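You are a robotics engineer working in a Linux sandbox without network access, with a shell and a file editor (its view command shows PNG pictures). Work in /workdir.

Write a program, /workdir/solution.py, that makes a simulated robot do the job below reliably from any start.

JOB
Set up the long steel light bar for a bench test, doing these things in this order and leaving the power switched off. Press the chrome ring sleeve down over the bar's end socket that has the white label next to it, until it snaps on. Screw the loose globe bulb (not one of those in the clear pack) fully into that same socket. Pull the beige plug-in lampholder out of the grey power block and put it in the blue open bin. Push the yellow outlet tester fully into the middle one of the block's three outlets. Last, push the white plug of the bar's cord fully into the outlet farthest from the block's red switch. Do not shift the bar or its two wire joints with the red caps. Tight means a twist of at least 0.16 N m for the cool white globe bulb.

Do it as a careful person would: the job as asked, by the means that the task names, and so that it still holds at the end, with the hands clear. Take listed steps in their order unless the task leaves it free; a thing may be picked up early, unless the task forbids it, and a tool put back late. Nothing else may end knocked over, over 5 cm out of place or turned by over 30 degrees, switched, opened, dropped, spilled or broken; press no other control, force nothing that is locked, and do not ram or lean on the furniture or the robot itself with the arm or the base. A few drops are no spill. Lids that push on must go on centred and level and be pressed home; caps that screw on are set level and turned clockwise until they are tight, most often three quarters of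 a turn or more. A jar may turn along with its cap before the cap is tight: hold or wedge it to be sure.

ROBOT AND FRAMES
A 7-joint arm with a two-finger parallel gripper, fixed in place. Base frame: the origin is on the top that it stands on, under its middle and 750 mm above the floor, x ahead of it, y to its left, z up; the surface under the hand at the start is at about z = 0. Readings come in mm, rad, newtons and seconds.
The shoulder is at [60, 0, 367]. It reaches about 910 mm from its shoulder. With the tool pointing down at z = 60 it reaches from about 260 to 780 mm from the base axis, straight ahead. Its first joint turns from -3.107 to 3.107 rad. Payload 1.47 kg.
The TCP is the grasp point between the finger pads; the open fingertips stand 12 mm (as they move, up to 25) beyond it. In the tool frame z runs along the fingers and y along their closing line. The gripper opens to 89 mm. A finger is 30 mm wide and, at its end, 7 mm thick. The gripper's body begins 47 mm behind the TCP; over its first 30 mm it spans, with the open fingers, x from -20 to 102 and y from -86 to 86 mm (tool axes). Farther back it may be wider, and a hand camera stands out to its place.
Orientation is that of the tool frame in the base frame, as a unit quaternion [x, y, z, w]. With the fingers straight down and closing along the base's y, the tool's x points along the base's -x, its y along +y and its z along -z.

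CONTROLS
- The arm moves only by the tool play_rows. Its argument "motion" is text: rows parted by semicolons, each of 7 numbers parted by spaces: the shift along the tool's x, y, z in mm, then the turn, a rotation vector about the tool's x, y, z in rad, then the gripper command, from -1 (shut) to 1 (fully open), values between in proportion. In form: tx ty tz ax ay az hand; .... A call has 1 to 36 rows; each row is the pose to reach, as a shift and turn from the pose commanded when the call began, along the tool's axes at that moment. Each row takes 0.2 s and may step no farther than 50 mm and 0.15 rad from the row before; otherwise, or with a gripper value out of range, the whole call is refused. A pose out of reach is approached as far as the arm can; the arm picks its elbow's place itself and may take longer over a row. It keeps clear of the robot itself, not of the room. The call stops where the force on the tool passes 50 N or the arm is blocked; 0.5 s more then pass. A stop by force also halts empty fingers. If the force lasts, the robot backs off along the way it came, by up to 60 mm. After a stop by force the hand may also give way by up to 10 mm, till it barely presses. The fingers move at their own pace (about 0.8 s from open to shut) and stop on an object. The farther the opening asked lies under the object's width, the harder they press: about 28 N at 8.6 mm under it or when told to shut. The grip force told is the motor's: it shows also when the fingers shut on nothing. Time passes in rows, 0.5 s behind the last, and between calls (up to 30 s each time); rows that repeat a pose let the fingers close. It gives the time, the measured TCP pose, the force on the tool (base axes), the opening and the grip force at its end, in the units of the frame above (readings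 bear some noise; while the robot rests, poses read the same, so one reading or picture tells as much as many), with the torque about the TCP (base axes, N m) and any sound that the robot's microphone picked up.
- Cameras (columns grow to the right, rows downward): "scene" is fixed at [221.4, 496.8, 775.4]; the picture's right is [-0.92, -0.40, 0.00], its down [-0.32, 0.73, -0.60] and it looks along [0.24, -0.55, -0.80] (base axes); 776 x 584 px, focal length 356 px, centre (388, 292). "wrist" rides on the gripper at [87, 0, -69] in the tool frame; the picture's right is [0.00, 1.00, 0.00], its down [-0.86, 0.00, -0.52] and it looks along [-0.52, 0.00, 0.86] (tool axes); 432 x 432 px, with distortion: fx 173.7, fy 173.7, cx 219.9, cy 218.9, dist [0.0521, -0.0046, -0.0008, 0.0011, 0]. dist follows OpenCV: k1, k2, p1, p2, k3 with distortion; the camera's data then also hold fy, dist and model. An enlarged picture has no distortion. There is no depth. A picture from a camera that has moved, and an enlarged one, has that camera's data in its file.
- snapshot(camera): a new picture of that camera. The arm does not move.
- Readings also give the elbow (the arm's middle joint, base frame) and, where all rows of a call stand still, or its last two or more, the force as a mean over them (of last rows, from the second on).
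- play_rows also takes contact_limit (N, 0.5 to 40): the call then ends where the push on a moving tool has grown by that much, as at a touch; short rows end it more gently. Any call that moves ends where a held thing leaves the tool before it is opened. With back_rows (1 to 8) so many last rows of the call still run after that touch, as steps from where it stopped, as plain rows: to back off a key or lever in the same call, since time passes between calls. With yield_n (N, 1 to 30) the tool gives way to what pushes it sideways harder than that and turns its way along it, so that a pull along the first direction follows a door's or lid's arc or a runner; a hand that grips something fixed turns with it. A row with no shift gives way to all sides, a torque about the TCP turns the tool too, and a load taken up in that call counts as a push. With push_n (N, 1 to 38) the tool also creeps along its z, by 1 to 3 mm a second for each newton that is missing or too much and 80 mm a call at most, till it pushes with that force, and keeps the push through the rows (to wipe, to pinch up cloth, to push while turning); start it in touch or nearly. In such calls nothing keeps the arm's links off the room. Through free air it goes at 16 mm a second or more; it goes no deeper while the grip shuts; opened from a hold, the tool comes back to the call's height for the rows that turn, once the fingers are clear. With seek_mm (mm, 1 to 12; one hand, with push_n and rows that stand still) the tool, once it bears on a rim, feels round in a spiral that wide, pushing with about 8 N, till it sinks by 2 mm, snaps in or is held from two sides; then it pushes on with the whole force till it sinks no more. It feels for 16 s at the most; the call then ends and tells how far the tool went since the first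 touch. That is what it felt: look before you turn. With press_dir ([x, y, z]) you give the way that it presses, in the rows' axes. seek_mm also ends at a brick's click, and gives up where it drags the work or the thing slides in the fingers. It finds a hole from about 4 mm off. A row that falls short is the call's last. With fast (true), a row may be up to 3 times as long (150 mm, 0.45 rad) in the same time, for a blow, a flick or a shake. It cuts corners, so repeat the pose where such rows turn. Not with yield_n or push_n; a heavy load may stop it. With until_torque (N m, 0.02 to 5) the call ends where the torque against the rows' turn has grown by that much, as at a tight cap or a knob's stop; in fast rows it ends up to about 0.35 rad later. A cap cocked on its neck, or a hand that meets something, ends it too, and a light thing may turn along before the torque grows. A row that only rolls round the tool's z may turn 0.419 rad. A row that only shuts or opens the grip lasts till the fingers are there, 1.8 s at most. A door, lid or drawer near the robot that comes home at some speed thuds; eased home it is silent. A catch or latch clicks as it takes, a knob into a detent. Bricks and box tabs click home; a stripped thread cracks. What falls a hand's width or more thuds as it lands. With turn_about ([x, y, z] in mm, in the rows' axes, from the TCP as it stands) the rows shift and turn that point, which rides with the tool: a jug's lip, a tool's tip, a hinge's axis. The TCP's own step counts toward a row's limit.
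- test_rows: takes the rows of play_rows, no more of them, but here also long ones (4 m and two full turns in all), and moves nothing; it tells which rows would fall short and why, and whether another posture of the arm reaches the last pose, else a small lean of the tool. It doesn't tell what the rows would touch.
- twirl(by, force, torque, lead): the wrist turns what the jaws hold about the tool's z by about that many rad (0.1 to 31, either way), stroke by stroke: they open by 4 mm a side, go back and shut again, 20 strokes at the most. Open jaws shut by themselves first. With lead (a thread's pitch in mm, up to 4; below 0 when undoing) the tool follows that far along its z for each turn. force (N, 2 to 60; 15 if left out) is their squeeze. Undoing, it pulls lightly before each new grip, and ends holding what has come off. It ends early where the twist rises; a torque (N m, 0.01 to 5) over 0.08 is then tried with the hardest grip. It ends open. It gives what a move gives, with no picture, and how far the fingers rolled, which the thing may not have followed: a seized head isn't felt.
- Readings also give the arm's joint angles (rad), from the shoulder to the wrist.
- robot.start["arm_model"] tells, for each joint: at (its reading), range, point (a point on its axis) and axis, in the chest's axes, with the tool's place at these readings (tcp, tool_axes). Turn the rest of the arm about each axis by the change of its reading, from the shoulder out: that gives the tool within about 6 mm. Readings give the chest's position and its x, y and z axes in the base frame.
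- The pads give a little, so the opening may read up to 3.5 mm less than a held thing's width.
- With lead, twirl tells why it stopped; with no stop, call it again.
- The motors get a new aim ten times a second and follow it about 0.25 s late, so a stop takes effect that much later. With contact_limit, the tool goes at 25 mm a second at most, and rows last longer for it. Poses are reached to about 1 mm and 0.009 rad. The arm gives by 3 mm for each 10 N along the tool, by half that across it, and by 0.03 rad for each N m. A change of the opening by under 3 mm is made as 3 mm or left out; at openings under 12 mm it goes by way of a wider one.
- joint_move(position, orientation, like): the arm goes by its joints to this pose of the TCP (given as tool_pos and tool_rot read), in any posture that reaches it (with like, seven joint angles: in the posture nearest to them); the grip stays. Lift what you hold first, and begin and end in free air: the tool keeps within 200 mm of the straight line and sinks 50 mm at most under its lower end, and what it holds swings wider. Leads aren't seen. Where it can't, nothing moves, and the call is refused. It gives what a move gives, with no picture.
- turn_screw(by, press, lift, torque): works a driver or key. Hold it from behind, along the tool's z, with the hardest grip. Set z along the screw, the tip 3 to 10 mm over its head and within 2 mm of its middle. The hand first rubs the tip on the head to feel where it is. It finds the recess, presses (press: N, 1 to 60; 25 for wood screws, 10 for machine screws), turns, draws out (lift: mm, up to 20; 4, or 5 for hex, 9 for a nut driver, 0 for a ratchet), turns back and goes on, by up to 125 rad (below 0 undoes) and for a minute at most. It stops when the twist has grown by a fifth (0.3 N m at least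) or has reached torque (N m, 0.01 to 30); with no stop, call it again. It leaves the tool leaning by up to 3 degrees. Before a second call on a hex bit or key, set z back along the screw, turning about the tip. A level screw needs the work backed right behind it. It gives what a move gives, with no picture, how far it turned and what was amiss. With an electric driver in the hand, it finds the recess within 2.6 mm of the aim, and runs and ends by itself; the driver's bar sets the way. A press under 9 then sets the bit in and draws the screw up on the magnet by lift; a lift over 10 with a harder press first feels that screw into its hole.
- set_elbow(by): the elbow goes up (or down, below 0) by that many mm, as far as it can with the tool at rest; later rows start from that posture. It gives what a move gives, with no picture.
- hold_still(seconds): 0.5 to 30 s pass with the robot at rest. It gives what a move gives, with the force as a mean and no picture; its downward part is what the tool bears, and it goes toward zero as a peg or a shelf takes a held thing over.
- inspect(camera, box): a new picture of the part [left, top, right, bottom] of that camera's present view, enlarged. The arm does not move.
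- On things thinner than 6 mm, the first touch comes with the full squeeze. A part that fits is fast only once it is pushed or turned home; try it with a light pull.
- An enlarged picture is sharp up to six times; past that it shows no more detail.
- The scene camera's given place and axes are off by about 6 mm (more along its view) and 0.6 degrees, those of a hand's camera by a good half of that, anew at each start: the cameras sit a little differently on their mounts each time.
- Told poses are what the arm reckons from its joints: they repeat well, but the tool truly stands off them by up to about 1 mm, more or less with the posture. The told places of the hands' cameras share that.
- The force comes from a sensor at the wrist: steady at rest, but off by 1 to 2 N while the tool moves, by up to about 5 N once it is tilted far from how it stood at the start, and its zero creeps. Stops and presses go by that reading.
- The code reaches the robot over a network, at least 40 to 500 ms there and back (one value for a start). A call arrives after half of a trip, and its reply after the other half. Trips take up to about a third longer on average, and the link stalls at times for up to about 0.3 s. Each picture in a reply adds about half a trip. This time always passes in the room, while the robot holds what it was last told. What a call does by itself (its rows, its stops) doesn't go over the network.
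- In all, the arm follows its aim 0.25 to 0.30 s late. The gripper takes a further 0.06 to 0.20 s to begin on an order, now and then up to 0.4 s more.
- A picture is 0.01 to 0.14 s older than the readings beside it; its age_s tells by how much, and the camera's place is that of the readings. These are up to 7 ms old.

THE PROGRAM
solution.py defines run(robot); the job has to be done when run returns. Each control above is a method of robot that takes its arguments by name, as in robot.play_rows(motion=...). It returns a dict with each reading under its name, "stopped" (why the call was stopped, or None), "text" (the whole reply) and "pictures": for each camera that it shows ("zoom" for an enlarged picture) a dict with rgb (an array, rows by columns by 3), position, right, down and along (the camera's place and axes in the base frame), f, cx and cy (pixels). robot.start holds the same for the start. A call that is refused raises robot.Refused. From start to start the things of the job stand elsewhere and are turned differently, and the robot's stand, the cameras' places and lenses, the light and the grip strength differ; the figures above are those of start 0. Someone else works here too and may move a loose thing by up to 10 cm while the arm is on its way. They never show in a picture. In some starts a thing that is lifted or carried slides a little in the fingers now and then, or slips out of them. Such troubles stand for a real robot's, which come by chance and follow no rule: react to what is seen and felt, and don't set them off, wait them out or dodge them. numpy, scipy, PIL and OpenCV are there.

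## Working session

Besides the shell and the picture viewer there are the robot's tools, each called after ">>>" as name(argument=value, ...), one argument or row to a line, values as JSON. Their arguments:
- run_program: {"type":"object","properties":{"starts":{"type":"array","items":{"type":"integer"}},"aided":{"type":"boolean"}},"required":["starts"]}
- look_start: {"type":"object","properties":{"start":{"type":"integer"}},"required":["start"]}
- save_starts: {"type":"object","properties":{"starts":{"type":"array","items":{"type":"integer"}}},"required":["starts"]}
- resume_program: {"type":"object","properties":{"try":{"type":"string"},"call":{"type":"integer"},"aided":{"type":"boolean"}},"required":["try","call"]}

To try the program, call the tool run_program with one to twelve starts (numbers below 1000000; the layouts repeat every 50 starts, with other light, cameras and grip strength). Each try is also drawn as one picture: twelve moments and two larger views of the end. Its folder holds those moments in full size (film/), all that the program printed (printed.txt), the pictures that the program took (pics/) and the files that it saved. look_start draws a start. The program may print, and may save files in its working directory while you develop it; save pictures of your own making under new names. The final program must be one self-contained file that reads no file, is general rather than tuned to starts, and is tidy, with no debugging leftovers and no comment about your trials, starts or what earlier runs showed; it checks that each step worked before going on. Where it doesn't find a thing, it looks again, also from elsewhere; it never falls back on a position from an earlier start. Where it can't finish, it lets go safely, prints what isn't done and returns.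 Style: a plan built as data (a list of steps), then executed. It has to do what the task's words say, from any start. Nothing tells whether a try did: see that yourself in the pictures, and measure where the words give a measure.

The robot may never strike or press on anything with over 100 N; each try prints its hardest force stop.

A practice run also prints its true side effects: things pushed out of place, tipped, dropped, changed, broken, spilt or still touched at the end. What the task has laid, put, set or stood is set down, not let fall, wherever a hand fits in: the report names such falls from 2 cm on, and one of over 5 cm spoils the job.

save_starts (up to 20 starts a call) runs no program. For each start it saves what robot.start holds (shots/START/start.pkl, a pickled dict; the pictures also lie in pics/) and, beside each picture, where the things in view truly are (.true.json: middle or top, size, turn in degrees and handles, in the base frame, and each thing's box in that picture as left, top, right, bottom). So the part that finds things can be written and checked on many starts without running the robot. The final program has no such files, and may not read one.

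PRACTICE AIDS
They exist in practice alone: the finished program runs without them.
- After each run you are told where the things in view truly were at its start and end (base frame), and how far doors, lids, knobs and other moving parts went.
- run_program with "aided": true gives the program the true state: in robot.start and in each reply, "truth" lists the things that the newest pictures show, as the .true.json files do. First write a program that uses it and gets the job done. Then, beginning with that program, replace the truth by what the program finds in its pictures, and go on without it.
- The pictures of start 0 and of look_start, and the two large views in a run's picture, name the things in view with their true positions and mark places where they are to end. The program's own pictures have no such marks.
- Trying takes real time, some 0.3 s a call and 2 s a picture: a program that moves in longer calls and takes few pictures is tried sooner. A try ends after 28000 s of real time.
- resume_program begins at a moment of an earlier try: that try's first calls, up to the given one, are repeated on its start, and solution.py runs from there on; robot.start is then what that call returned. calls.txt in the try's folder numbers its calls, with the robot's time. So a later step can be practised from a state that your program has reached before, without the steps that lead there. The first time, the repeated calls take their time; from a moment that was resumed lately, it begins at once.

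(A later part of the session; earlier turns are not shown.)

```bash
cd /workdir; ls; cat kin.py; cat vis.py; cat sh.sh show.py om.py
```

```text
base.py
kin.py
mont.py
om.py
pics
runs
sh.sh
shots
show.py
solution.py
start0
tab.py
tab2.py
v
vis.py
import numpy as np, cv2, pickle
from scipy.spatial.transform import Rotation as Rot
np.set_printoptions(precision=2,suppress=True,linewidth=200)
UP=np.array([0,0,1.])
def unit(v):
    v=np.asarray(v,float); return v/np.linalg.norm(v)
def frame(z,x):
    z=unit(z); x=unit(np.asarray(x,float)-z*np.dot(x,z))
    return np.column_stack([x,np.cross(z,x),z])
def hdir(a): return np.array([np.cos(a),np.sin(a),0.])
def rotm(w): return cv2.Rodrigues(np.asarray(w,float))[0]
def rotv(R): return Rot.from_matrix(R).as_rotvec()
class Kin:
    def __init__(s,start):
        m=start['arm_model']; o=np.array(start['chest position'],float)
        s.q0=np.array(m['at']); s.lo,s.hi=np.array(m['range']).T
        s.pt=np.array(m['point'])+o; s.ax=np.array([unit(a) for a in m['axis']])
        s.tcp=np.array(m['tcp'])+o; s.R0=np.array(m['tool_axes']).T
    def fk(s,q):
        R=np.eye(3); t=np.zeros(3); P=np.empty((7,3)); A=np.empty((7,3))
        for i in range(7):
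            P[i]=R@s.pt[i]+t; A[i]=R@s.ax[i]
            R=R@rotm(s.ax[i]*(q[i]-s.q0[i])); t=P[i]-R@s.pt[i]
        return R@s.tcp+t,R@s.R0,P,A
    def ik(s,p,R,q,pull=True):
        q=np.array(q,float)
        for it in range(60):
            p1,R1,P,A=s.fk(q)
            e=np.r_[(p-p1)/300,cv2.Rodrigues(R@R1.T)[0].ravel()]
            J=np.vstack([np.cross(A,p1-P).T/300,A.T])
            Ji=J.T@np.linalg.inv(J@J.T+1e-3*np.eye(6))
            dq=Ji@e
            if pull and it<40:
                g=-0.3*np.array([0,0,q[2],0,0,0,0])-0.6*(np.maximum(q-(s.hi-.35),0)+np.minimum(q-(s.lo+.35),0))
                dq+=g-Ji@(J@g)
            if np.abs(dq).max()<2e-3 and np.abs(e).max()<2e-3: return q
            q=np.clip(q+dq*min(1,.5/np.abs(dq).max()),s.lo+.03,s.hi-.03)
        return q if np.abs(e).max()<2e-3 else None
    def postures(s,p,R):
        w=p-247*R[:,2]-s.pt[0]; az=np.arctan2(w[1],w[0]); out=[]
        for j5,j6 in ((0,1.2),(1.3,1),(-1.3,1),(2.8,.5),(-2.8,.5)):
            q=np.array([az,0,0,2.1,j5,j6,0])
            R1=s.fk(q)[1]; x=R1.T@R[:,0]; j7=np.arctan2(x[1],x[0])
            for j in (j7,j7-np.sign(j7)*2*np.pi)[:1+(abs(j7)>2)]:
                q[6]=np.clip(j,-2.9,2.9)
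                r=s.ik(p,R,q)
                if r is not None and not any(np.abs(r-o).max()<.2 for o in out): out.append(r)
        return out
    def cost(s,q):
        m=np.minimum(q-s.lo,s.hi-q)
        return (np.maximum(.5-m,0)**2).sum()*12+.5*q[2]**2+.1*q[4]**2+.1*q[6]**2
def tip(w):
    y=35.465-(88.9-w)/2
    return 12+np.sqrt(55**2-y*y)-42.04
class Arm:
    def __init__(s,robot):
        s.robot=robot; s.kin=Kin(robot.start); s.take(robot.start); s.hand=1.0 if s.r['gripper_width']>85 else -1
    def take(s,r,tag=None):
        s.r=r; s.p=np.array(r['tool_pos'],float); s.R=Rot.from_quat(r['tool_rot']).as_matrix(); s.q=np.array(r['joint angles'])
        if tag:
            known=('time','tool_','contact_force','moment','gripper_w','finger_f','joint angles','elbow','joints allow','chest','truth')
            extra=[l for l in r['text'].split('\n') if not l.startswith(known)]
            print(tag,'t',r['time'],s.p,'F',r['contact_force'],'M',r['moment'],'w',r['gripper_width'],r['finger_force'],'q',s.q,extra or '')
        return r
    def rows(s,p,R,hand,step=45,rstep=0.14):
        d=s.R.T@(np.asarray(p)-s.p); w=rotv(s.R.T@R)
        n=int(max(1,np.ceil(np.linalg.norm(d)/step),np.ceil(np.linalg.norm(w)/rstep)))
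        return '; '.join(' '.join('%.4f'%v for v in [*(d*k/n),*(w*k/n),hand]) for k in range(1,n+1))
    def move(s,p,R=None,step=45,rstep=.14,tag='move',**kw):
        R=s.R if R is None else R; p=np.asarray(p,float)
        r=s.take(s.robot.play_rows(motion=s.rows(p,R,s.hand,step,rstep),**kw),tag)
        e=np.linalg.norm(s.p-p),np.linalg.norm(rotv(s.R.T@R))
        if e[0]>1.5 or e[1]>.015: print('   off by %.1f %.3f'%e)
        return r
    def grip(s,w):
        s.hand=float(np.clip(w/44.45-1,-1,1))
        return s.take(s.robot.play_rows(motion='0 0 0 0 0 0 %.4f; 0 0 0 0 0 0 %.4f'%(s.hand,s.hand)),'grip')
    def push(s,n,rows=5,**kw):
        if 'press_dir' in kw: kw['press_dir']=[float(v) for v in s.R.T@kw['press_dir']]
        return s.take(s.robot.play_rows(motion=';'.join(['0 0 0 0 0 0 %.4f'%s.hand]*rows),push_n=n,**kw),'push%d'%n)
    def goto(s,p,R):
        p=np.asarray(p,float)
        qs=sorted(s.kin.postures(p,R),key=lambda q:s.kin.cost(q)+.05*((q-s.q)**2).sum())
        for q in qs:
            try:
                r=s.take(s.robot.joint_move(position=p.tolist(),orientation=Rot.from_matrix(R).as_quat().tolist(),like=q.tolist()),'goto')
                print('   wanted',p,q,'rot err %.4f'%np.linalg.norm(rotv(s.R.T@R))); return r
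            except s.robot.Refused as e: print('refused',q,e)
        raise RuntimeError('no way')
    def zoom(s,P,half,cam='wrist'):
        if cam=='wrist':
            d=s.R.T@(np.asarray(P)-s.p)-[87,0,-69]; z=d@[-.518,0,.855]
            x,y=d[1]/z,(d@[-.855,0,-.518])/z; g=1+.0521*(x*x+y*y)
            u,v=220+173.7*x*g,219+173.7*y*g; W=H=432
        else:
            c=s.robot.start['pictures']['scene']; d=np.asarray(P)-c['position']; W,H=776,584
            u=c['cx']+c['f']*(d@c['right'])/(d@c['along']); v=c['cy']+c['f']*(d@c['down'])/(d@c['along'])
        u=np.clip(u,half,W-half); v=np.clip(v,half,H-half)
        return s.robot.inspect(camera=cam,box=[int(u-half),int(v-half),int(u+half),int(v+half)])
    def truth(s,name,r=None):
        for t in (r or s.r)['truth']:
            if t['name']==name and 'centre' in t: return t
def T(t,az):
    t=np.radians(t);h=hdir(np.radians(az));return frame(-UP*np.cos(t)+h*np.sin(t),h*np.cos(t)+UP*np.sin(t))
def steps(a,d,n,stop,v=None):
    s=''
    for k in range(n):
        w=a.R.T@(np.array([0,0,-1.]) if v is None else v)*d
        r=a.take(a.robot.play_rows(motion='%f %f %f 0 0 0 %f'%(*w,a.hand)))
        s+='%.1f/%.0f%s '%(a.p[2],r['contact_force'][2],''.join(l for l in r['text'].split('\n') if 'sound' in l or 'stopped' in l or 'heard' in l))
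        if abs(r['contact_force'][2])>stop and r['contact_force'][2]*d>0 or r['stopped']: break
    print('steps',s)
def tr(a,name,P=None,cam='wrist',half=60):
    t=a.truth(name,a.zoom(a.p if P is None else P,half,cam))
    print('TRUTH',t and {k:v for k,v in t.items() if k not in('size','box')})
    return t
_log=open('log.txt','w')
def print(*a):
    _log.write(' '.join(str(x) for x in a)+'\n'); _log.flush()
def pose(c,a,g):
    a=unit(a); g=unit(g); return np.asarray(c,float),np.column_stack([a,np.cross(g,a),g])
def hold(o,th,sg,t,w):
    c,A=o; th=np.radians(th)
    z=A@[np.cos(th),0,np.sin(th)]; x=sg*A@[-np.sin(th),0,np.cos(th)]
    return c+A@[t[0],0,t[1]]-tip(w)*z,frame(z,x)
def pick(a,p,R,w,back=50):
    a.goto(p-back*R[:,2]+[0,0,30],R); a.grip(w+22); a.move(p-back*R[:,2],R); a.move(p,R,step=10,contact_limit=8); a.grip(0); a.move(p+[0,0,60])
def place(a,p,R,w,back=50):
    a.goto(p+[0,0,60],R); a.move(p+[0,0,8],R); a.move(p-[0,0,5],R,step=2,contact_limit=2); a.grip(w+22); a.move(a.p-back*R[:,2]+[0,0,10])
def place(a,p,R,w,back=50):
    a.move(p+[0,0,70],R); a.move(p+[0,0,8],R); a.move(p-[0,0,5],R,step=2,contact_limit=2); a.grip(w+22); a.move(a.p-back*R[:,2]+[0,0,10])
def pick(a,p,R,w,back=50):
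    a.move(p-back*R[:,2]+[0,0,30],R); a.grip(w+22); a.move(p-back*R[:,2],R); a.move(p,R,step=10,contact_limit=8); a.grip(0); a.move(p+[0,0,60])
def snapper(a,N,out):
    def snap(P,h=60):
        r=a.zoom(P,h); out.append(r['pictures']['zoom']); t=a.truth(N,r); print('TRUTH',t and {k:v for k,v in t.items() if k not in('size','box')}); pickle.dump(out,open('out.pkl','wb'))
    return snap
X=np.array([1.,0,0]); Y=np.array([0,1.,0])
def caps(robot,out,o=np.zeros(3),box=None):
    c=robot.start['pictures'].get('scene') or dict(position=np.array([221.4,496.8,775.4]),right=np.array([-.92,-.4,0]),down=np.array([-.32,.73,-.6]),along=np.array([.24,-.55,-.8]),f=356,cx=388,cy=292)
    d=o+[180,370,0]-c['position']; u=c['cx']+c['f']*(d@c['right'])/(d@c['along']); v=c['cy']+c['f']*(d@c['down'])/(d@c['along'])
    u=np.clip(u,90,686); v=np.clip(v,90,494)
    r=robot.inspect(camera='scene',box=[int(u-90),int(v-90),int(u+90),int(v+90)]); out.append(r['pictures']['zoom']); pickle.dump(out,open('out.pkl','wb'))
    ref={'white wire splice':[173,385,7],'black wire splice':[187.5,412,7],'vanity light bar':[257,419,10],'split cord end':[188,288,2]}
    print('CAPS',[(t['name'][:8],(np.array(t['centre'])-o-ref.get(t['name'],0)).round().tolist(),t.get('yaw')) for t in r['truth'] if t['name'] in ref or t['name']=='wire nut'])
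def wide(robot,out,o=np.zeros(3)):
    r=robot.inspect(camera='scene',box=[300,284,600,584]); out.append(r['pictures']['zoom']); pickle.dump(out,open('out.pkl','wb'))
    ref={'white wire splice':[173,385,7],'black wire splice':[187.5,412,7],'vanity light bar':[257,419,10],'split cord end':[188,288,2],'extension cord plug':[0,0,0]}
    print('CAPS',[(t['name'][:8],(np.array(t['centre'])-o-ref.get(t['name'],0)).round().tolist(),t.get('yaw')) for t in r['truth'] if t['name'] in ref or t['name']=='wire nut'])
def top(a,out,c=(190,360,330)):
    a.move(np.array(c)-[0,90,0],frame([0,.35,-1],[0,1,0])@rotm([0,.85,0]) if 0 else T(0,90)); out.append(a.robot.snapshot(camera='wrist')['pictures']['wrist']); pickle.dump(out,open('out.pkl','wb'))
def wide(robot,out,o=np.zeros(3)):
    r=robot.inspect(camera='scene',box=[300,284,600,584]); out.append(r['pictures']['zoom']); pickle.dump(out,open('out.pkl','wb'))
    ref={'white wire splice':[173,385,7],'black wire splice':[185.5,411,7],'vanity light bar':[257,419,10],'split cord end':[188,288,2]}
    print('CAPS',[(t['name'][:5],(np.array(t['centre'])-o-ref.get(t['name'],0)).round().tolist()) for t in r['truth'] if t['name'] in ref])
def leaned(p,R):
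    p=np.asarray(p,float); d=p-[60,0,367]; ax=unit(np.cross(UP,d))
    for t in range(0,58,2):
        Q=rotm(-ax*np.radians(t))@R
        if np.linalg.norm(d-247*Q[:,2])<705: return Q
    return Q
def tipat(a,t,R,w=5,**kw):
    Q=leaned(np.array(t)+[0,0,25],R); return a.move(np.array(t)-tip(w)*Q[:,2]+[0,0,15*abs(Q[2,0])],Q,**kw)
def wide(robot,out,o=np.zeros(3)):
    c=pickle.load(open('/workdir/shots/%d/start.pkl'%START,'rb'))['pictures']['scene'] if 0 else None
    r=robot.inspect(camera='scene',box=BOX); out.append(r['pictures']['zoom']); pickle.dump(out,open('out.pkl','wb'))
    ref={'white wire splice':[173,385,7],'black wire splice':[185.5,411,7],'vanity light bar':[257,419,10],'split cord end':[188,288,2]}
    print('CAPS',[(t['name'][:5],(np.array(t['centre'])-o-ref.get(t['name'],0)).round().tolist()) for t in r['truth'] if t['name'] in ref])
def leaned(a,t,R,w):
    t=np.asarray(t,float); ax=unit(np.cross(UP,t-[60,0,0]))
    for d in range(0,58,3):
        Q=rotm(-ax*np.radians(d))@R; p=t-tip(w)*Q[:,2]+[0,0,15*abs(Q[2,0])]
        q=a.kin.ik(p,Q,a.q)
        if q is not None and q[3]>.85: break
    return p,Q
def tipat(a,t,R,w=5,**kw):
    return a.move(*leaned(a,t,R,w),**kw)

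def strand(a,out,c,o):
    r=a.robot.snapshot(camera='wrist'); cam=r['pictures']['wrist']; out.append(cam)
    x0,x1,y0,y1=-100+o[0],135+o[0],225+max(0,o[1]) if o[1]<100 else 500,460+o[1]
    g=ortho(cam,x0,x1,y0,y1,3,1.).astype(np.float32).mean(2)
    th=cv2.morphologyEx(g,cv2.MORPH_TOPHAT,cv2.getStructuringElement(2,(17,17)))
    n,l,st,_=cv2.connectedComponentsWithStats((th>.4*np.percentile(th,99.5)).astype(np.uint8))
    i,j=np.nonzero(l==1+np.argmax(st[1:,4])); return np.c_[x1-i,y1-j]
def oncord(P,k):
    Q=P[np.linalg.norm(P-P[k],axis=1)<18]; c=Q.mean(0); d=np.linalg.svd(Q-c,full_matrices=False)[2][0]; d*=np.sign(d[1])
    return np.r_[c,0],np.degrees(np.arctan2(d[1],d[0]))
def grab(a,G,az):
    tipat(a,G+[0,0,90],T(0,az)); a.grip(40); tipat(a,G+[0,0,-5],T(0,az),step=15,contact_limit=3); a.move(a.p+[0,0,1]); a.grip(0); a.move(a.p+[0,0,20],step=10)
def ppose(t): return pose([*t['centre'][:2],7.5],hdir(np.radians(t['yaw']+90)),UP)
def proj(c,P):
    d=np.asarray(P,float)-c['position']
    z=d@c['along']; z=np.where(z>1,z,np.nan)
    x=(d@c['right'])/z; y=(d@c['down'])/z
    if 'dist' in c:
        k1,k2,p1,p2,k3=c['dist']; r=x*x+y*y; g=1+k1*r+k2*r*r
        g=np.where(r<4,g,np.nan)
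        x,y=x*g+2*p1*x*y+p2*(r+2*x*x),y*g+p1*(r+2*y*y)+2*p2*x*y
    return np.stack([c['cx']+c['f']*x,c['cy']+c['f']*y],-1)
def ortho(c,x0,x1,y0,y1,z,res,grid=0):
    # image: up = +x, left = +y
    xs=np.arange(x1,x0,-res); ys=np.arange(y1,y0,-res)
    X,Y=np.meshgrid(xs,ys,indexing='ij')
    uv=np.nan_to_num(proj(c,np.stack([X,Y,np.full_like(X,z,dtype=float)],-1).astype(float)),nan=-9).astype(np.float32)
    im=cv2.remap(c['rgb'],uv[...,0]-.5,uv[...,1]-.5,cv2.INTER_CUBIC)
    im=np.ascontiguousarray(im[...,::-1])
    if grid:
        ov=im.copy()
        for x in np.arange(np.ceil(x0/grid)*grid,x1,grid):
            r=int(round((x1-x)/res)); cv2.line(ov,(0,r),(im.shape[1],r),(0,255,0),1); cv2.putText(im,'%d'%x,(0,r),0,.4,(0,255,255));cv2.putText(ov,'%d'%x,(0,r),0,.4,(0,255,255))
        for y in np.arange(np.ceil(y0/grid)*grid,y1,grid):
            r=int(round((y1-y)/res)); cv2.line(ov,(r,0),(r,im.shape[0]),(0,255,0),1); cv2.putText(im,'%d'%y,(r,10),0,.4,(0,255,255));cv2.putText(ov,'%d'%y,(r,10),0,.4,(0,255,255))
        im=cv2.addWeighted(im,.75,ov,.25,0)
    return im
def gam(im,g=.6): return (255*(im/255.)**g).astype(np.uint8)
def ray(c,u,v):
    d=c['along']+c['right']*(u-c['cx'])/c['f']+c['down']*(v-c['cy'])/c['f']; return d/np.linalg.norm(d)
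def tri(obs):
    A=np.zeros((3,3));b=np.zeros(3)
    for c,u,v in obs:
        d=ray(c,u,v);M=np.eye(3)-np.outer(d,d);A+=M;b+=M@c['position']
    return np.linalg.solve(A,b)
def onz(c,u,v,z):
    d=ray(c,u,v);return c['position']+d*(z-c['position'][2])/d[2]
import numpy as np, cv2, pickle
def proj(c,P):
    d=np.asarray(P,float)-c['position']
    z=d@c['along']; z=np.where(z>1,z,np.nan)
    x=(d@c['right'])/z; y=(d@c['down'])/z
    if 'dist' in c:
        k1,k2,p1,p2,k3=c['dist']; r=x*x+y*y; g=1+k1*r+k2*r*r
        g=np.where(r<4,g,np.nan)
        x,y=x*g+2*p1*x*y+p2*(r+2*x*x),y*g+p1*(r+2*y*y)+2*p2*x*y
    return np.stack([c['cx']+c['f']*x,c['cy']+c['f']*y],-1)
def ortho(c,x0,x1,y0,y1,z,res,grid=0):
    # image: up = +x, left = +y
    xs=np.arange(x1,x0,-res); ys=np.arange(y1,y0,-res)
    X,Y=np.meshgrid(xs,ys,indexing='ij')
    uv=np.nan_to_num(proj(c,np.stack([X,Y,np.full_like(X,z,dtype=float)],-1).astype(float)),nan=-9).astype(np.float32)
    im=cv2.remap(c['rgb'],uv[...,0]-.5,uv[...,1]-.5,cv2.INTER_CUBIC)
    im=np.ascontiguousarray(im[...,::-1])
    if grid:
        ov=im.copy()
        for x in np.arange(np.ceil(x0/grid)*grid,x1,grid):
            r=int(round((x1-x)/res)); cv2.line(ov,(0,r),(im.shape[1],r),(0,255,0),1); cv2.putText(im,'%d'%x,(0,r),0,.4,(0,255,255));cv2.putText(ov,'%d'%x,(0,r),0,.4,(0,255,255))
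        for y in np.arange(np.ceil(y0/grid)*grid,y1,grid):
            r=int(round((y1-y)/res)); cv2.line(ov,(r,0),(r,im.shape[0]),(0,255,0),1); cv2.putText(im,'%d'%y,(r,10),0,.4,(0,255,255));cv2.putText(ov,'%d'%y,(r,10),0,.4,(0,255,255))
        im=cv2.addWeighted(im,.75,ov,.25,0)
    return im
def gam(im,g=.6): return (255*(im/255.)**g).astype(np.uint8)
def ray(c,u,v):
    d=c['along']+c['right']*(u-c['cx'])/c['f']+c['down']*(v-c['cy'])/c['f']; return d/np.linalg.norm(d)
def tri(obs):
    A=np.zeros((3,3));b=np.zeros(3)
    for c,u,v in obs:
        d=ray(c,u,v);M=np.eye(3)-np.outer(d,d);A+=M;b+=M@c['position']
    return np.linalg.solve(A,b)
def onz(c,u,v,z):
    d=ray(c,u,v);return c['position']+d*(z-c['position'][2])/d[2]
#!/bin/bash
p=$(ls -d runs/* | sort | tail -1 | cut -c1-8)
for d in ${p}*; do echo $d; grep -E "${1:-.}" $d/log.txt | sed "s/'stops so far: [^']*'//; s/'mean force: [^']*'//; s/ M \[[^]]*\]//; s/; the commanded pose.*//; s/the force on the tool changed by as much as was asked/touch/; s/.moves.*//; s/TRUTH {.name.: /   /" | sed "${3:-s/ q \[[^]]*\]//}" | cut -c1-${2:-230} ; done
import pickle,sys,glob,cv2,numpy as np
from vis import gam
d=sys.argv[1] if len(sys.argv)>1 and sys.argv[1]!='-' else sorted(glob.glob('runs/*'))[-1]
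o=pickle.load(open(d+'/out.pkl','rb')); cols=int(sys.argv[2]) if len(sys.argv)>2 else 2
if len(sys.argv)>3: o=[o[int(i)] for i in sys.argv[3].split(',')]
ims=[cv2.resize(gam(c['rgb'],.75)[...,::-1],(432,432)) for c in o]
while len(ims)%cols: ims.append(ims[0]*0)
cv2.imwrite('v/s.png',np.vstack([np.hstack(ims[i:i+cols]) for i in range(0,len(ims),cols)]))
import pickle,sys,glob,cv2,numpy as np
from vis import *
d=sys.argv[1] if sys.argv[1]!='-' else sorted(glob.glob('runs/*'))[-1]
o=pickle.load(open(d+'/out.pkl','rb'))
b=[float(v) for v in sys.argv[3].split(',')] if len(sys.argv)>3 else [0,480,-50,720,1.3]
cols=int(sys.argv[4]) if len(sys.argv)>4 else 2
ims=[]
for i in sys.argv[2].split(','):
    c=dict(o[int(i)]); c['rgb']=gam(c['rgb'],.75); ims.append(ortho(c,*b[:4],3,b[4],50))
while len(ims)%cols: ims.append(ims[0]*0)
cv2.imwrite('v/s.png',np.vstack([np.hstack(ims[i:i+cols]) for i in range(0,len(ims),cols)]))
```

```bash
cd /workdir; cat solution.py | tail -n 120; ls runs | tail -50; cat shots/0/pics/*scene*.true.json | head -c 6000
```

```text
    print('steps',s)
def tr(a,name,P=None,cam='wrist',half=60):
    t=a.truth(name,a.zoom(a.p if P is None else P,half,cam))
    print('TRUTH',t and {k:v for k,v in t.items() if k not in('size','box')})
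    return t
_log=open('log.txt','w')
def print(*a):
    _log.write(' '.join(str(x) for x in a)+'\n'); _log.flush()
def pose(c,a,g):
    a=unit(a); g=unit(g); return np.asarray(c,float),np.column_stack([a,np.cross(g,a),g])
def hold(o,th,sg,t,w):
    c,A=o; th=np.radians(th)
    z=A@[np.cos(th),0,np.sin(th)]; x=sg*A@[-np.sin(th),0,np.cos(th)]
    return c+A@[t[0],0,t[1]]-tip(w)*z,frame(z,x)
def pick(a,p,R,w,back=50):
    a.goto(p-back*R[:,2]+[0,0,30],R); a.grip(w+22); a.move(p-back*R[:,2],R); a.move(p,R,step=10,contact_limit=8); a.grip(0); a.move(p+[0,0,60])
def place(a,p,R,w,back=50):
    a.goto(p+[0,0,60],R); a.move(p+[0,0,8],R); a.move(p-[0,0,5],R,step=2,contact_limit=2); a.grip(w+22); a.move(a.p-back*R[:,2]+[0,0,10])
def place(a,p,R,w,back=50):
    a.move(p+[0,0,70],R); a.move(p+[0,0,8],R); a.move(p-[0,0,5],R,step=2,contact_limit=2); a.grip(w+22); a.move(a.p-back*R[:,2]+[0,0,10])
def pick(a,p,R,w,back=50):
    a.move(p-back*R[:,2]+[0,0,30],R); a.grip(w+22); a.move(p-back*R[:,2],R); a.move(p,R,step=10,contact_limit=8); a.grip(0); a.move(p+[0,0,60])
def snapper(a,N,out):
    def snap(P,h=60):
        r=a.zoom(P,h); out.append(r['pictures']['zoom']); t=a.truth(N,r); print('TRUTH',t and {k:v for k,v in t.items() if k not in('size','box')}); pickle.dump(out,open('out.pkl','wb'))
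    return snap
X=np.array([1.,0,0]); Y=np.array([0,1.,0])
def caps(robot,out,o=np.zeros(3),box=None):
    c=robot.start['pictures'].get('scene') or dict(position=np.array([221.4,496.8,775.4]),right=np.array([-.92,-.4,0]),down=np.array([-.32,.73,-.6]),along=np.array([.24,-.55,-.8]),f=356,cx=388,cy=292)
    d=o+[180,370,0]-c['position']; u=c['cx']+c['f']*(d@c['right'])/(d@c['along']); v=c['cy']+c['f']*(d@c['down'])/(d@c['along'])
    u=np.clip(u,90,686); v=np.clip(v,90,494)
    r=robot.inspect(camera='scene',box=[int(u-90),int(v-90),int(u+90),int(v+90)]); out.append(r['pictures']['zoom']); pickle.dump(out,open('out.pkl','wb'))
    ref={'white wire splice':[173,385,7],'black wire splice':[187.5,412,7],'vanity light bar':[257,419,10],'split cord end':[188,288,2]}
    print('CAPS',[(t['name'][:8],(np.array(t['centre'])-o-ref.get(t['name'],0)).round().tolist(),t.get('yaw')) for t in r['truth'] if t['name'] in ref or t['name']=='wire nut'])
def wide(robot,out,o=np.zeros(3)):
    r=robot.inspect(camera='scene',box=[300,284,600,584]); out.append(r['pictures']['zoom']); pickle.dump(out,open('out.pkl','wb'))
    ref={'white wire splice':[173,385,7],'black wire splice':[187.5,412,7],'vanity light bar':[257,419,10],'split cord end':[188,288,2],'extension cord plug':[0,0,0]}
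    print('CAPS',[(t['name'][:8],(np.array(t['centre'])-o-ref.get(t['name'],0)).round().tolist(),t.get('yaw')) for t in r['truth'] if t['name'] in ref or t['name']=='wire nut'])
def top(a,out,c=(190,360,330)):
    a.move(np.array(c)-[0,90,0],frame([0,.35,-1],[0,1,0])@rotm([0,.85,0]) if 0 else T(0,90)); out.append(a.robot.snapshot(camera='wrist')['pictures']['wrist']); pickle.dump(out,open('out.pkl','wb'))
def wide(robot,out,o=np.zeros(3)):
    r=robot.inspect(camera='scene',box=[300,284,600,584]); out.append(r['pictures']['zoom']); pickle.dump(out,open('out.pkl','wb'))
    ref={'white wire splice':[173,385,7],'black wire splice':[185.5,411,7],'vanity light bar':[257,419,10],'split cord end':[188,288,2]}
    print('CAPS',[(t['name'][:5],(np.array(t['centre'])-o-ref.get(t['name'],0)).round().tolist()) for t in r['truth'] if t['name'] in ref])
def leaned(p,R):
    p=np.asarray(p,float); d=p-[60,0,367]; ax=unit(np.cross(UP,d))
    for t in range(0,58,2):
        Q=rotm(-ax*np.radians(t))@R
        if np.linalg.norm(d-247*Q[:,2])<705: return Q
    return Q
def tipat(a,t,R,w=5,**kw):
    Q=leaned(np.array(t)+[0,0,25],R); return a.move(np.array(t)-tip(w)*Q[:,2]+[0,0,15*abs(Q[2,0])],Q,**kw)
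def wide(robot,out,o=np.zeros(3)):
    c=pickle.load(open('/workdir/shots/%d/start.pkl'%START,'rb'))['pictures']['scene'] if 0 else None
    r=robot.inspect(camera='scene',box=BOX); out.append(r['pictures']['zoom']); pickle.dump(out,open('out.pkl','wb'))
    ref={'white wire splice':[173,385,7],'black wire splice':[185.5,411,7],'vanity light bar':[257,419,10],'split cord end':[188,288,2]}
    print('CAPS',[(t['name'][:5],(np.array(t['centre'])-o-ref.get(t['name'],0)).round().tolist()) for t in r['truth'] if t['name'] in ref])
def leaned(a,t,R,w):
    t=np.asarray(t,float); ax=unit(np.cross(UP,t-[60,0,0]))
    for d in range(0,58,3):
        Q=rotm(-ax*np.radians(d))@R; p=t-tip(w)*Q[:,2]+[0,0,15*abs(Q[2,0])]
        q=a.kin.ik(p,Q,a.q)
        if q is not None and q[3]>.85: break
    return p,Q
def tipat(a,t,R,w=5,**kw):
    return a.move(*leaned(a,t,R,w),**kw)

def strand(a,out,c,o):
    r=a.robot.snapshot(camera='wrist'); cam=r['pictures']['wrist']; out.append(cam)
    x0,x1,y0,y1=-100+o[0],135+o[0],225+max(0,o[1]) if o[1]<100 else 500,460+o[1]
    g=ortho(cam,x0,x1,y0,y1,3,1.).astype(np.float32).mean(2)
    th=cv2.morphologyEx(g,cv2.MORPH_TOPHAT,cv2.getStructuringElement(2,(17,17)))
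    n,l,st,_=cv2.connectedComponentsWithStats((th>.4*np.percentile(th,99.5)).astype(np.uint8))
    i,j=np.nonzero(l==1+np.argmax(st[1:,4])); return np.c_[x1-i,y1-j]
def oncord(P,k):
    Q=P[np.linalg.norm(P-P[k],axis=1)<18]; c=Q.mean(0); d=np.linalg.svd(Q-c,full_matrices=False)[2][0]; d*=np.sign(d[1])
    return np.r_[c,0],np.degrees(np.arctan2(d[1],d[0]))
def grab(a,G,az):
    tipat(a,G+[0,0,90],T(0,az)); a.grip(40); tipat(a,G+[0,0,-5],T(0,az),step=15,contact_limit=3); a.move(a.p+[0,0,1]); a.grip(0); a.move(a.p+[0,0,20],step=10)
def ppose(t): return pose([*t['centre'][:2],7.5],hdir(np.radians(t['yaw']+90)),UP)
def proj(c,P):
    d=np.asarray(P,float)-c['position']
    z=d@c['along']; z=np.where(z>1,z,np.nan)
    x=(d@c['right'])/z; y=(d@c['down'])/z
    if 'dist' in c:
        k1,k2,p1,p2,k3=c['dist']; r=x*x+y*y; g=1+k1*r+k2*r*r
        g=np.where(r<4,g,np.nan)
        x,y=x*g+2*p1*x*y+p2*(r+2*x*x),y*g+p1*(r+2*y*y)+2*p2*x*y
    return np.stack([c['cx']+c['f']*x,c['cy']+c['f']*y],-1)
def ortho(c,x0,x1,y0,y1,z,res,grid=0):
    # image: up = +x, left = +y
    xs=np.arange(x1,x0,-res); ys=np.arange(y1,y0,-res)
    X,Y=np.meshgrid(xs,ys,indexing='ij')
    uv=np.nan_to_num(proj(c,np.stack([X,Y,np.full_like(X,z,dtype=float)],-1).astype(float)),nan=-9).astype(np.float32)
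    im=cv2.remap(c['rgb'],uv[...,0]-.5,uv[...,1]-.5,cv2.INTER_CUBIC)
    im=np.ascontiguousarray(im[...,::-1])
    if grid:
        ov=im.copy()
        for x in np.arange(np.ceil(x0/grid)*grid,x1,grid):
            r=int(round((x1-x)/res)); cv2.line(ov,(0,r),(im.shape[1],r),(0,255,0),1); cv2.putText(im,'%d'%x,(0,r),0,.4,(0,255,255));cv2.putText(ov,'%d'%x,(0,r),0,.4,(0,255,255))
        for y in np.arange(np.ceil(y0/grid)*grid,y1,grid):
            r=int(round((y1-y)/res)); cv2.line(ov,(r,0),(r,im.shape[0]),(0,255,0),1); cv2.putText(im,'%d'%y,(r,10),0,.4,(0,255,255));cv2.putText(ov,'%d'%y,(r,10),0,.4,(0,255,255))
        im=cv2.addWeighted(im,.75,ov,.25,0)
    return im
def gam(im,g=.6): return (255*(im/255.)**g).astype(np.uint8)
def ray(c,u,v):
    d=c['along']+c['right']*(u-c['cx'])/c['f']+c['down']*(v-c['cy'])/c['f']; return d/np.linalg.norm(d)
def tri(obs):
    A=np.zeros((3,3));b=np.zeros(3)
    for c,u,v in obs:
        d=ray(c,u,v);M=np.eye(3)-np.outer(d,d);A+=M;b+=M@c['position']
    return np.linalg.solve(A,b)
def onz(c,u,v,z):
    d=ray(c,u,v);return c['position']+d*(z-c['position'][2])/d[2]
BOX=[300,284,600,584]
def run(robot):
    a=Arm(robot); N='extension cord plug'; out=[]; snap=snapper(a,N,out); O=np.zeros(3)
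    a.grip(34); a.move(a.p-60*a.R[:,2]); snap([240,-195,60],50)
    R=T(0,-90); a.move([240,-195,170],R); a.grip(30); snap([240,-195,70],60); a.move([240,-195,80+25+3],step=10,contact_limit=3); a.grip(0); snap([240,-195,70],60)
    steps(a,1.5,22,42); snap([240,-195,70],60); a.move(a.p+[0,0,8]); a.grip(30); a.move(a.p+[0,0,60]); snap([240,-195,60],50)
006_start0
007_start0
008_start0
009_start0
010_start0
010_start1
010_start8
011_start0
012_start100
012_start3
012_start5
012_start50
012_start51
013_start0
014_start0
015_start0
016_start0
016_start10
016_start11
016_start13
016_start50
016_start6
016_start7
016_start8
017_start50
018_start50
019_start50
020_start50
021_start50
022_start50
023_start50
024_start50
025_start50
026_start50
027_start1
028_start1
029_start1
030_start1
031_start1
032_start1
033_start1
034_start1
035_start1
036_start2
037_start2
038_start50
039_start50
040_start50
041_start50
042_start50
{"time_s": 0.0, "things": [{"name": "fourth lampholder", "centre": [279.0, 203.0, 17.0], "moves": "turns", "axis": [0.0, 0.0, 1.0], "pivot": [279.0, 203.0, 0.0], "now": 0.0, "shut_open": [-2.0, 2.0], "box": [412, 378, 428, 399]}, {"name": "plug-in lampholder", "centre": [240.0, -295.0, 53.0], "size": [35.0, 35.0, 57.0], "yaw": -90.0, "tilt": 0, "foot_top_z": [24.0, 81.0], "box": [488, 226, 504, 245]}, {"name": "parts bin", "top": [442.0, -271.0, 4.0], "size": [91.0, 151.0], "yaw": -6.0}, {"name": "outlet tester", "centre": [328.0, -91.0, 14.0], "size": [32.0, 27.0, 72.0], "yaw": -107.0, "tilt": 90, "foot_top_z": [0.0, 27.0], "box": [428, 276, 453, 297]}, {"name": "middle bench outlet", "centre": [240.0, -245.0, 31.0], "size": [36.0, 36.0, 18.0], "yaw": -90.0, "tilt": 0, "foot_top_z": [22.0, 40.0], "box": [482, 247, 497, 258]}, {"name": "extension cord plug", "centre":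 [71.0, 320.0, 8.0], "size": [23.0, 15.0, 50.0], "yaw": -91.0, "tilt": 92, "foot_top_z": [0.0, 16.0], "box": [484, 477, 512, 497]}, {"name": "left bench outlet", "centre": [240.0, -195.0, 31.0], "size": [36.0, 36.0, 18.0], "yaw": -90.0, "tilt": 0, "foot_top_z": [22.0, 40.0], "box": [477, 259, 493, 271]}, {"name": "test button", "centre": [250.0, -334.0, 42.0], "handles": [[250.0, -334.0, 45.0]], "moves": "slides", "axis": [0.0, 0.0, -1.0], "now": -0.0, "shut_open": [0.0, 3.0]}, {"name": "battery cap", "centre": [325.0, -177.0, 10.0], "size": [18.0, 18.0, 6.0], "yaw": 99.0, "tilt": 90, "foot_top_z": [0.0, 19.0], "box": [449, 263, 456, 270]}, {"name": "voltage pen", "centre": [335.0, -250.0, 9.0], "size": [19.0, 18.0, 141.0], "yaw": 99.0, "tilt": 90, "foot_top_z": [0.0, 19.0], "box": [450, 233, 461, 265]}, {"name": "reset button", "centre": [230.0, -334.0, 42.0], "handles": [[230.0, -334.0, 45.0]], "moves": "slides", "axis": [0.0, 0.0, -1.0], "now": -0.0, "shut_open": [0.0, 3.0]}, {"name": "parts bin", "centre": [442.0, -271.0, 38.0], "size": [105.0, 165.0, 75.0], "yaw": -6.0, "tilt": 0, "foot_top_z": [0.0, 75.0], "handles": [[434.0, -350.0, 37.0]], "box": [398, 197, 454, 258]}, {"name": "power block switch", "centre": [240.0, -392.0, 44.0], "handles": [[240.0, -402.0, 50.0], [240.0, -380.0, 46.0]], "moves": "turns", "axis": [1.0, 0.0, 0.0], "pivot": [240.0, -392.0, 42.0], "now": -12.0, "shut_open": [-12.0, 12.0], "box": [498, 214, 506, 224]}, {"name": "dimmer knob", "centre": [240.0, -463.0, 47.0], "handles": [[240.0, -463.0, 49.0]], "moves": "turns", "axis": [0.0, 0.0, -1.0], "pivot": [240.0, -463.0, 40.0], "now": 135.0, "shut_open": [-135.0, 135.0], "box": [502, 200, 513, 209]}, {"name": "cool white globe bulb", "centre": [440.0, 50.0, 50.0], "size": [77.0, 77.0, 100.0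], "yaw": -90.0, "tilt": 0, "foot_top_z": [0.0, 100.0], "box": [367, 287, 398, 319]}, {"name": "cross screwdriver", "centre": [345.0, -475.0, 15.0], "size": [204.0, 34.0, 31.0], "yaw": -84.0, "tilt": 0, "foot_top_z": [0.0, 31.0], "handles": [[339.0, -419.0, 15.0]], "box": [464, 186, 480, 224]}]}
```

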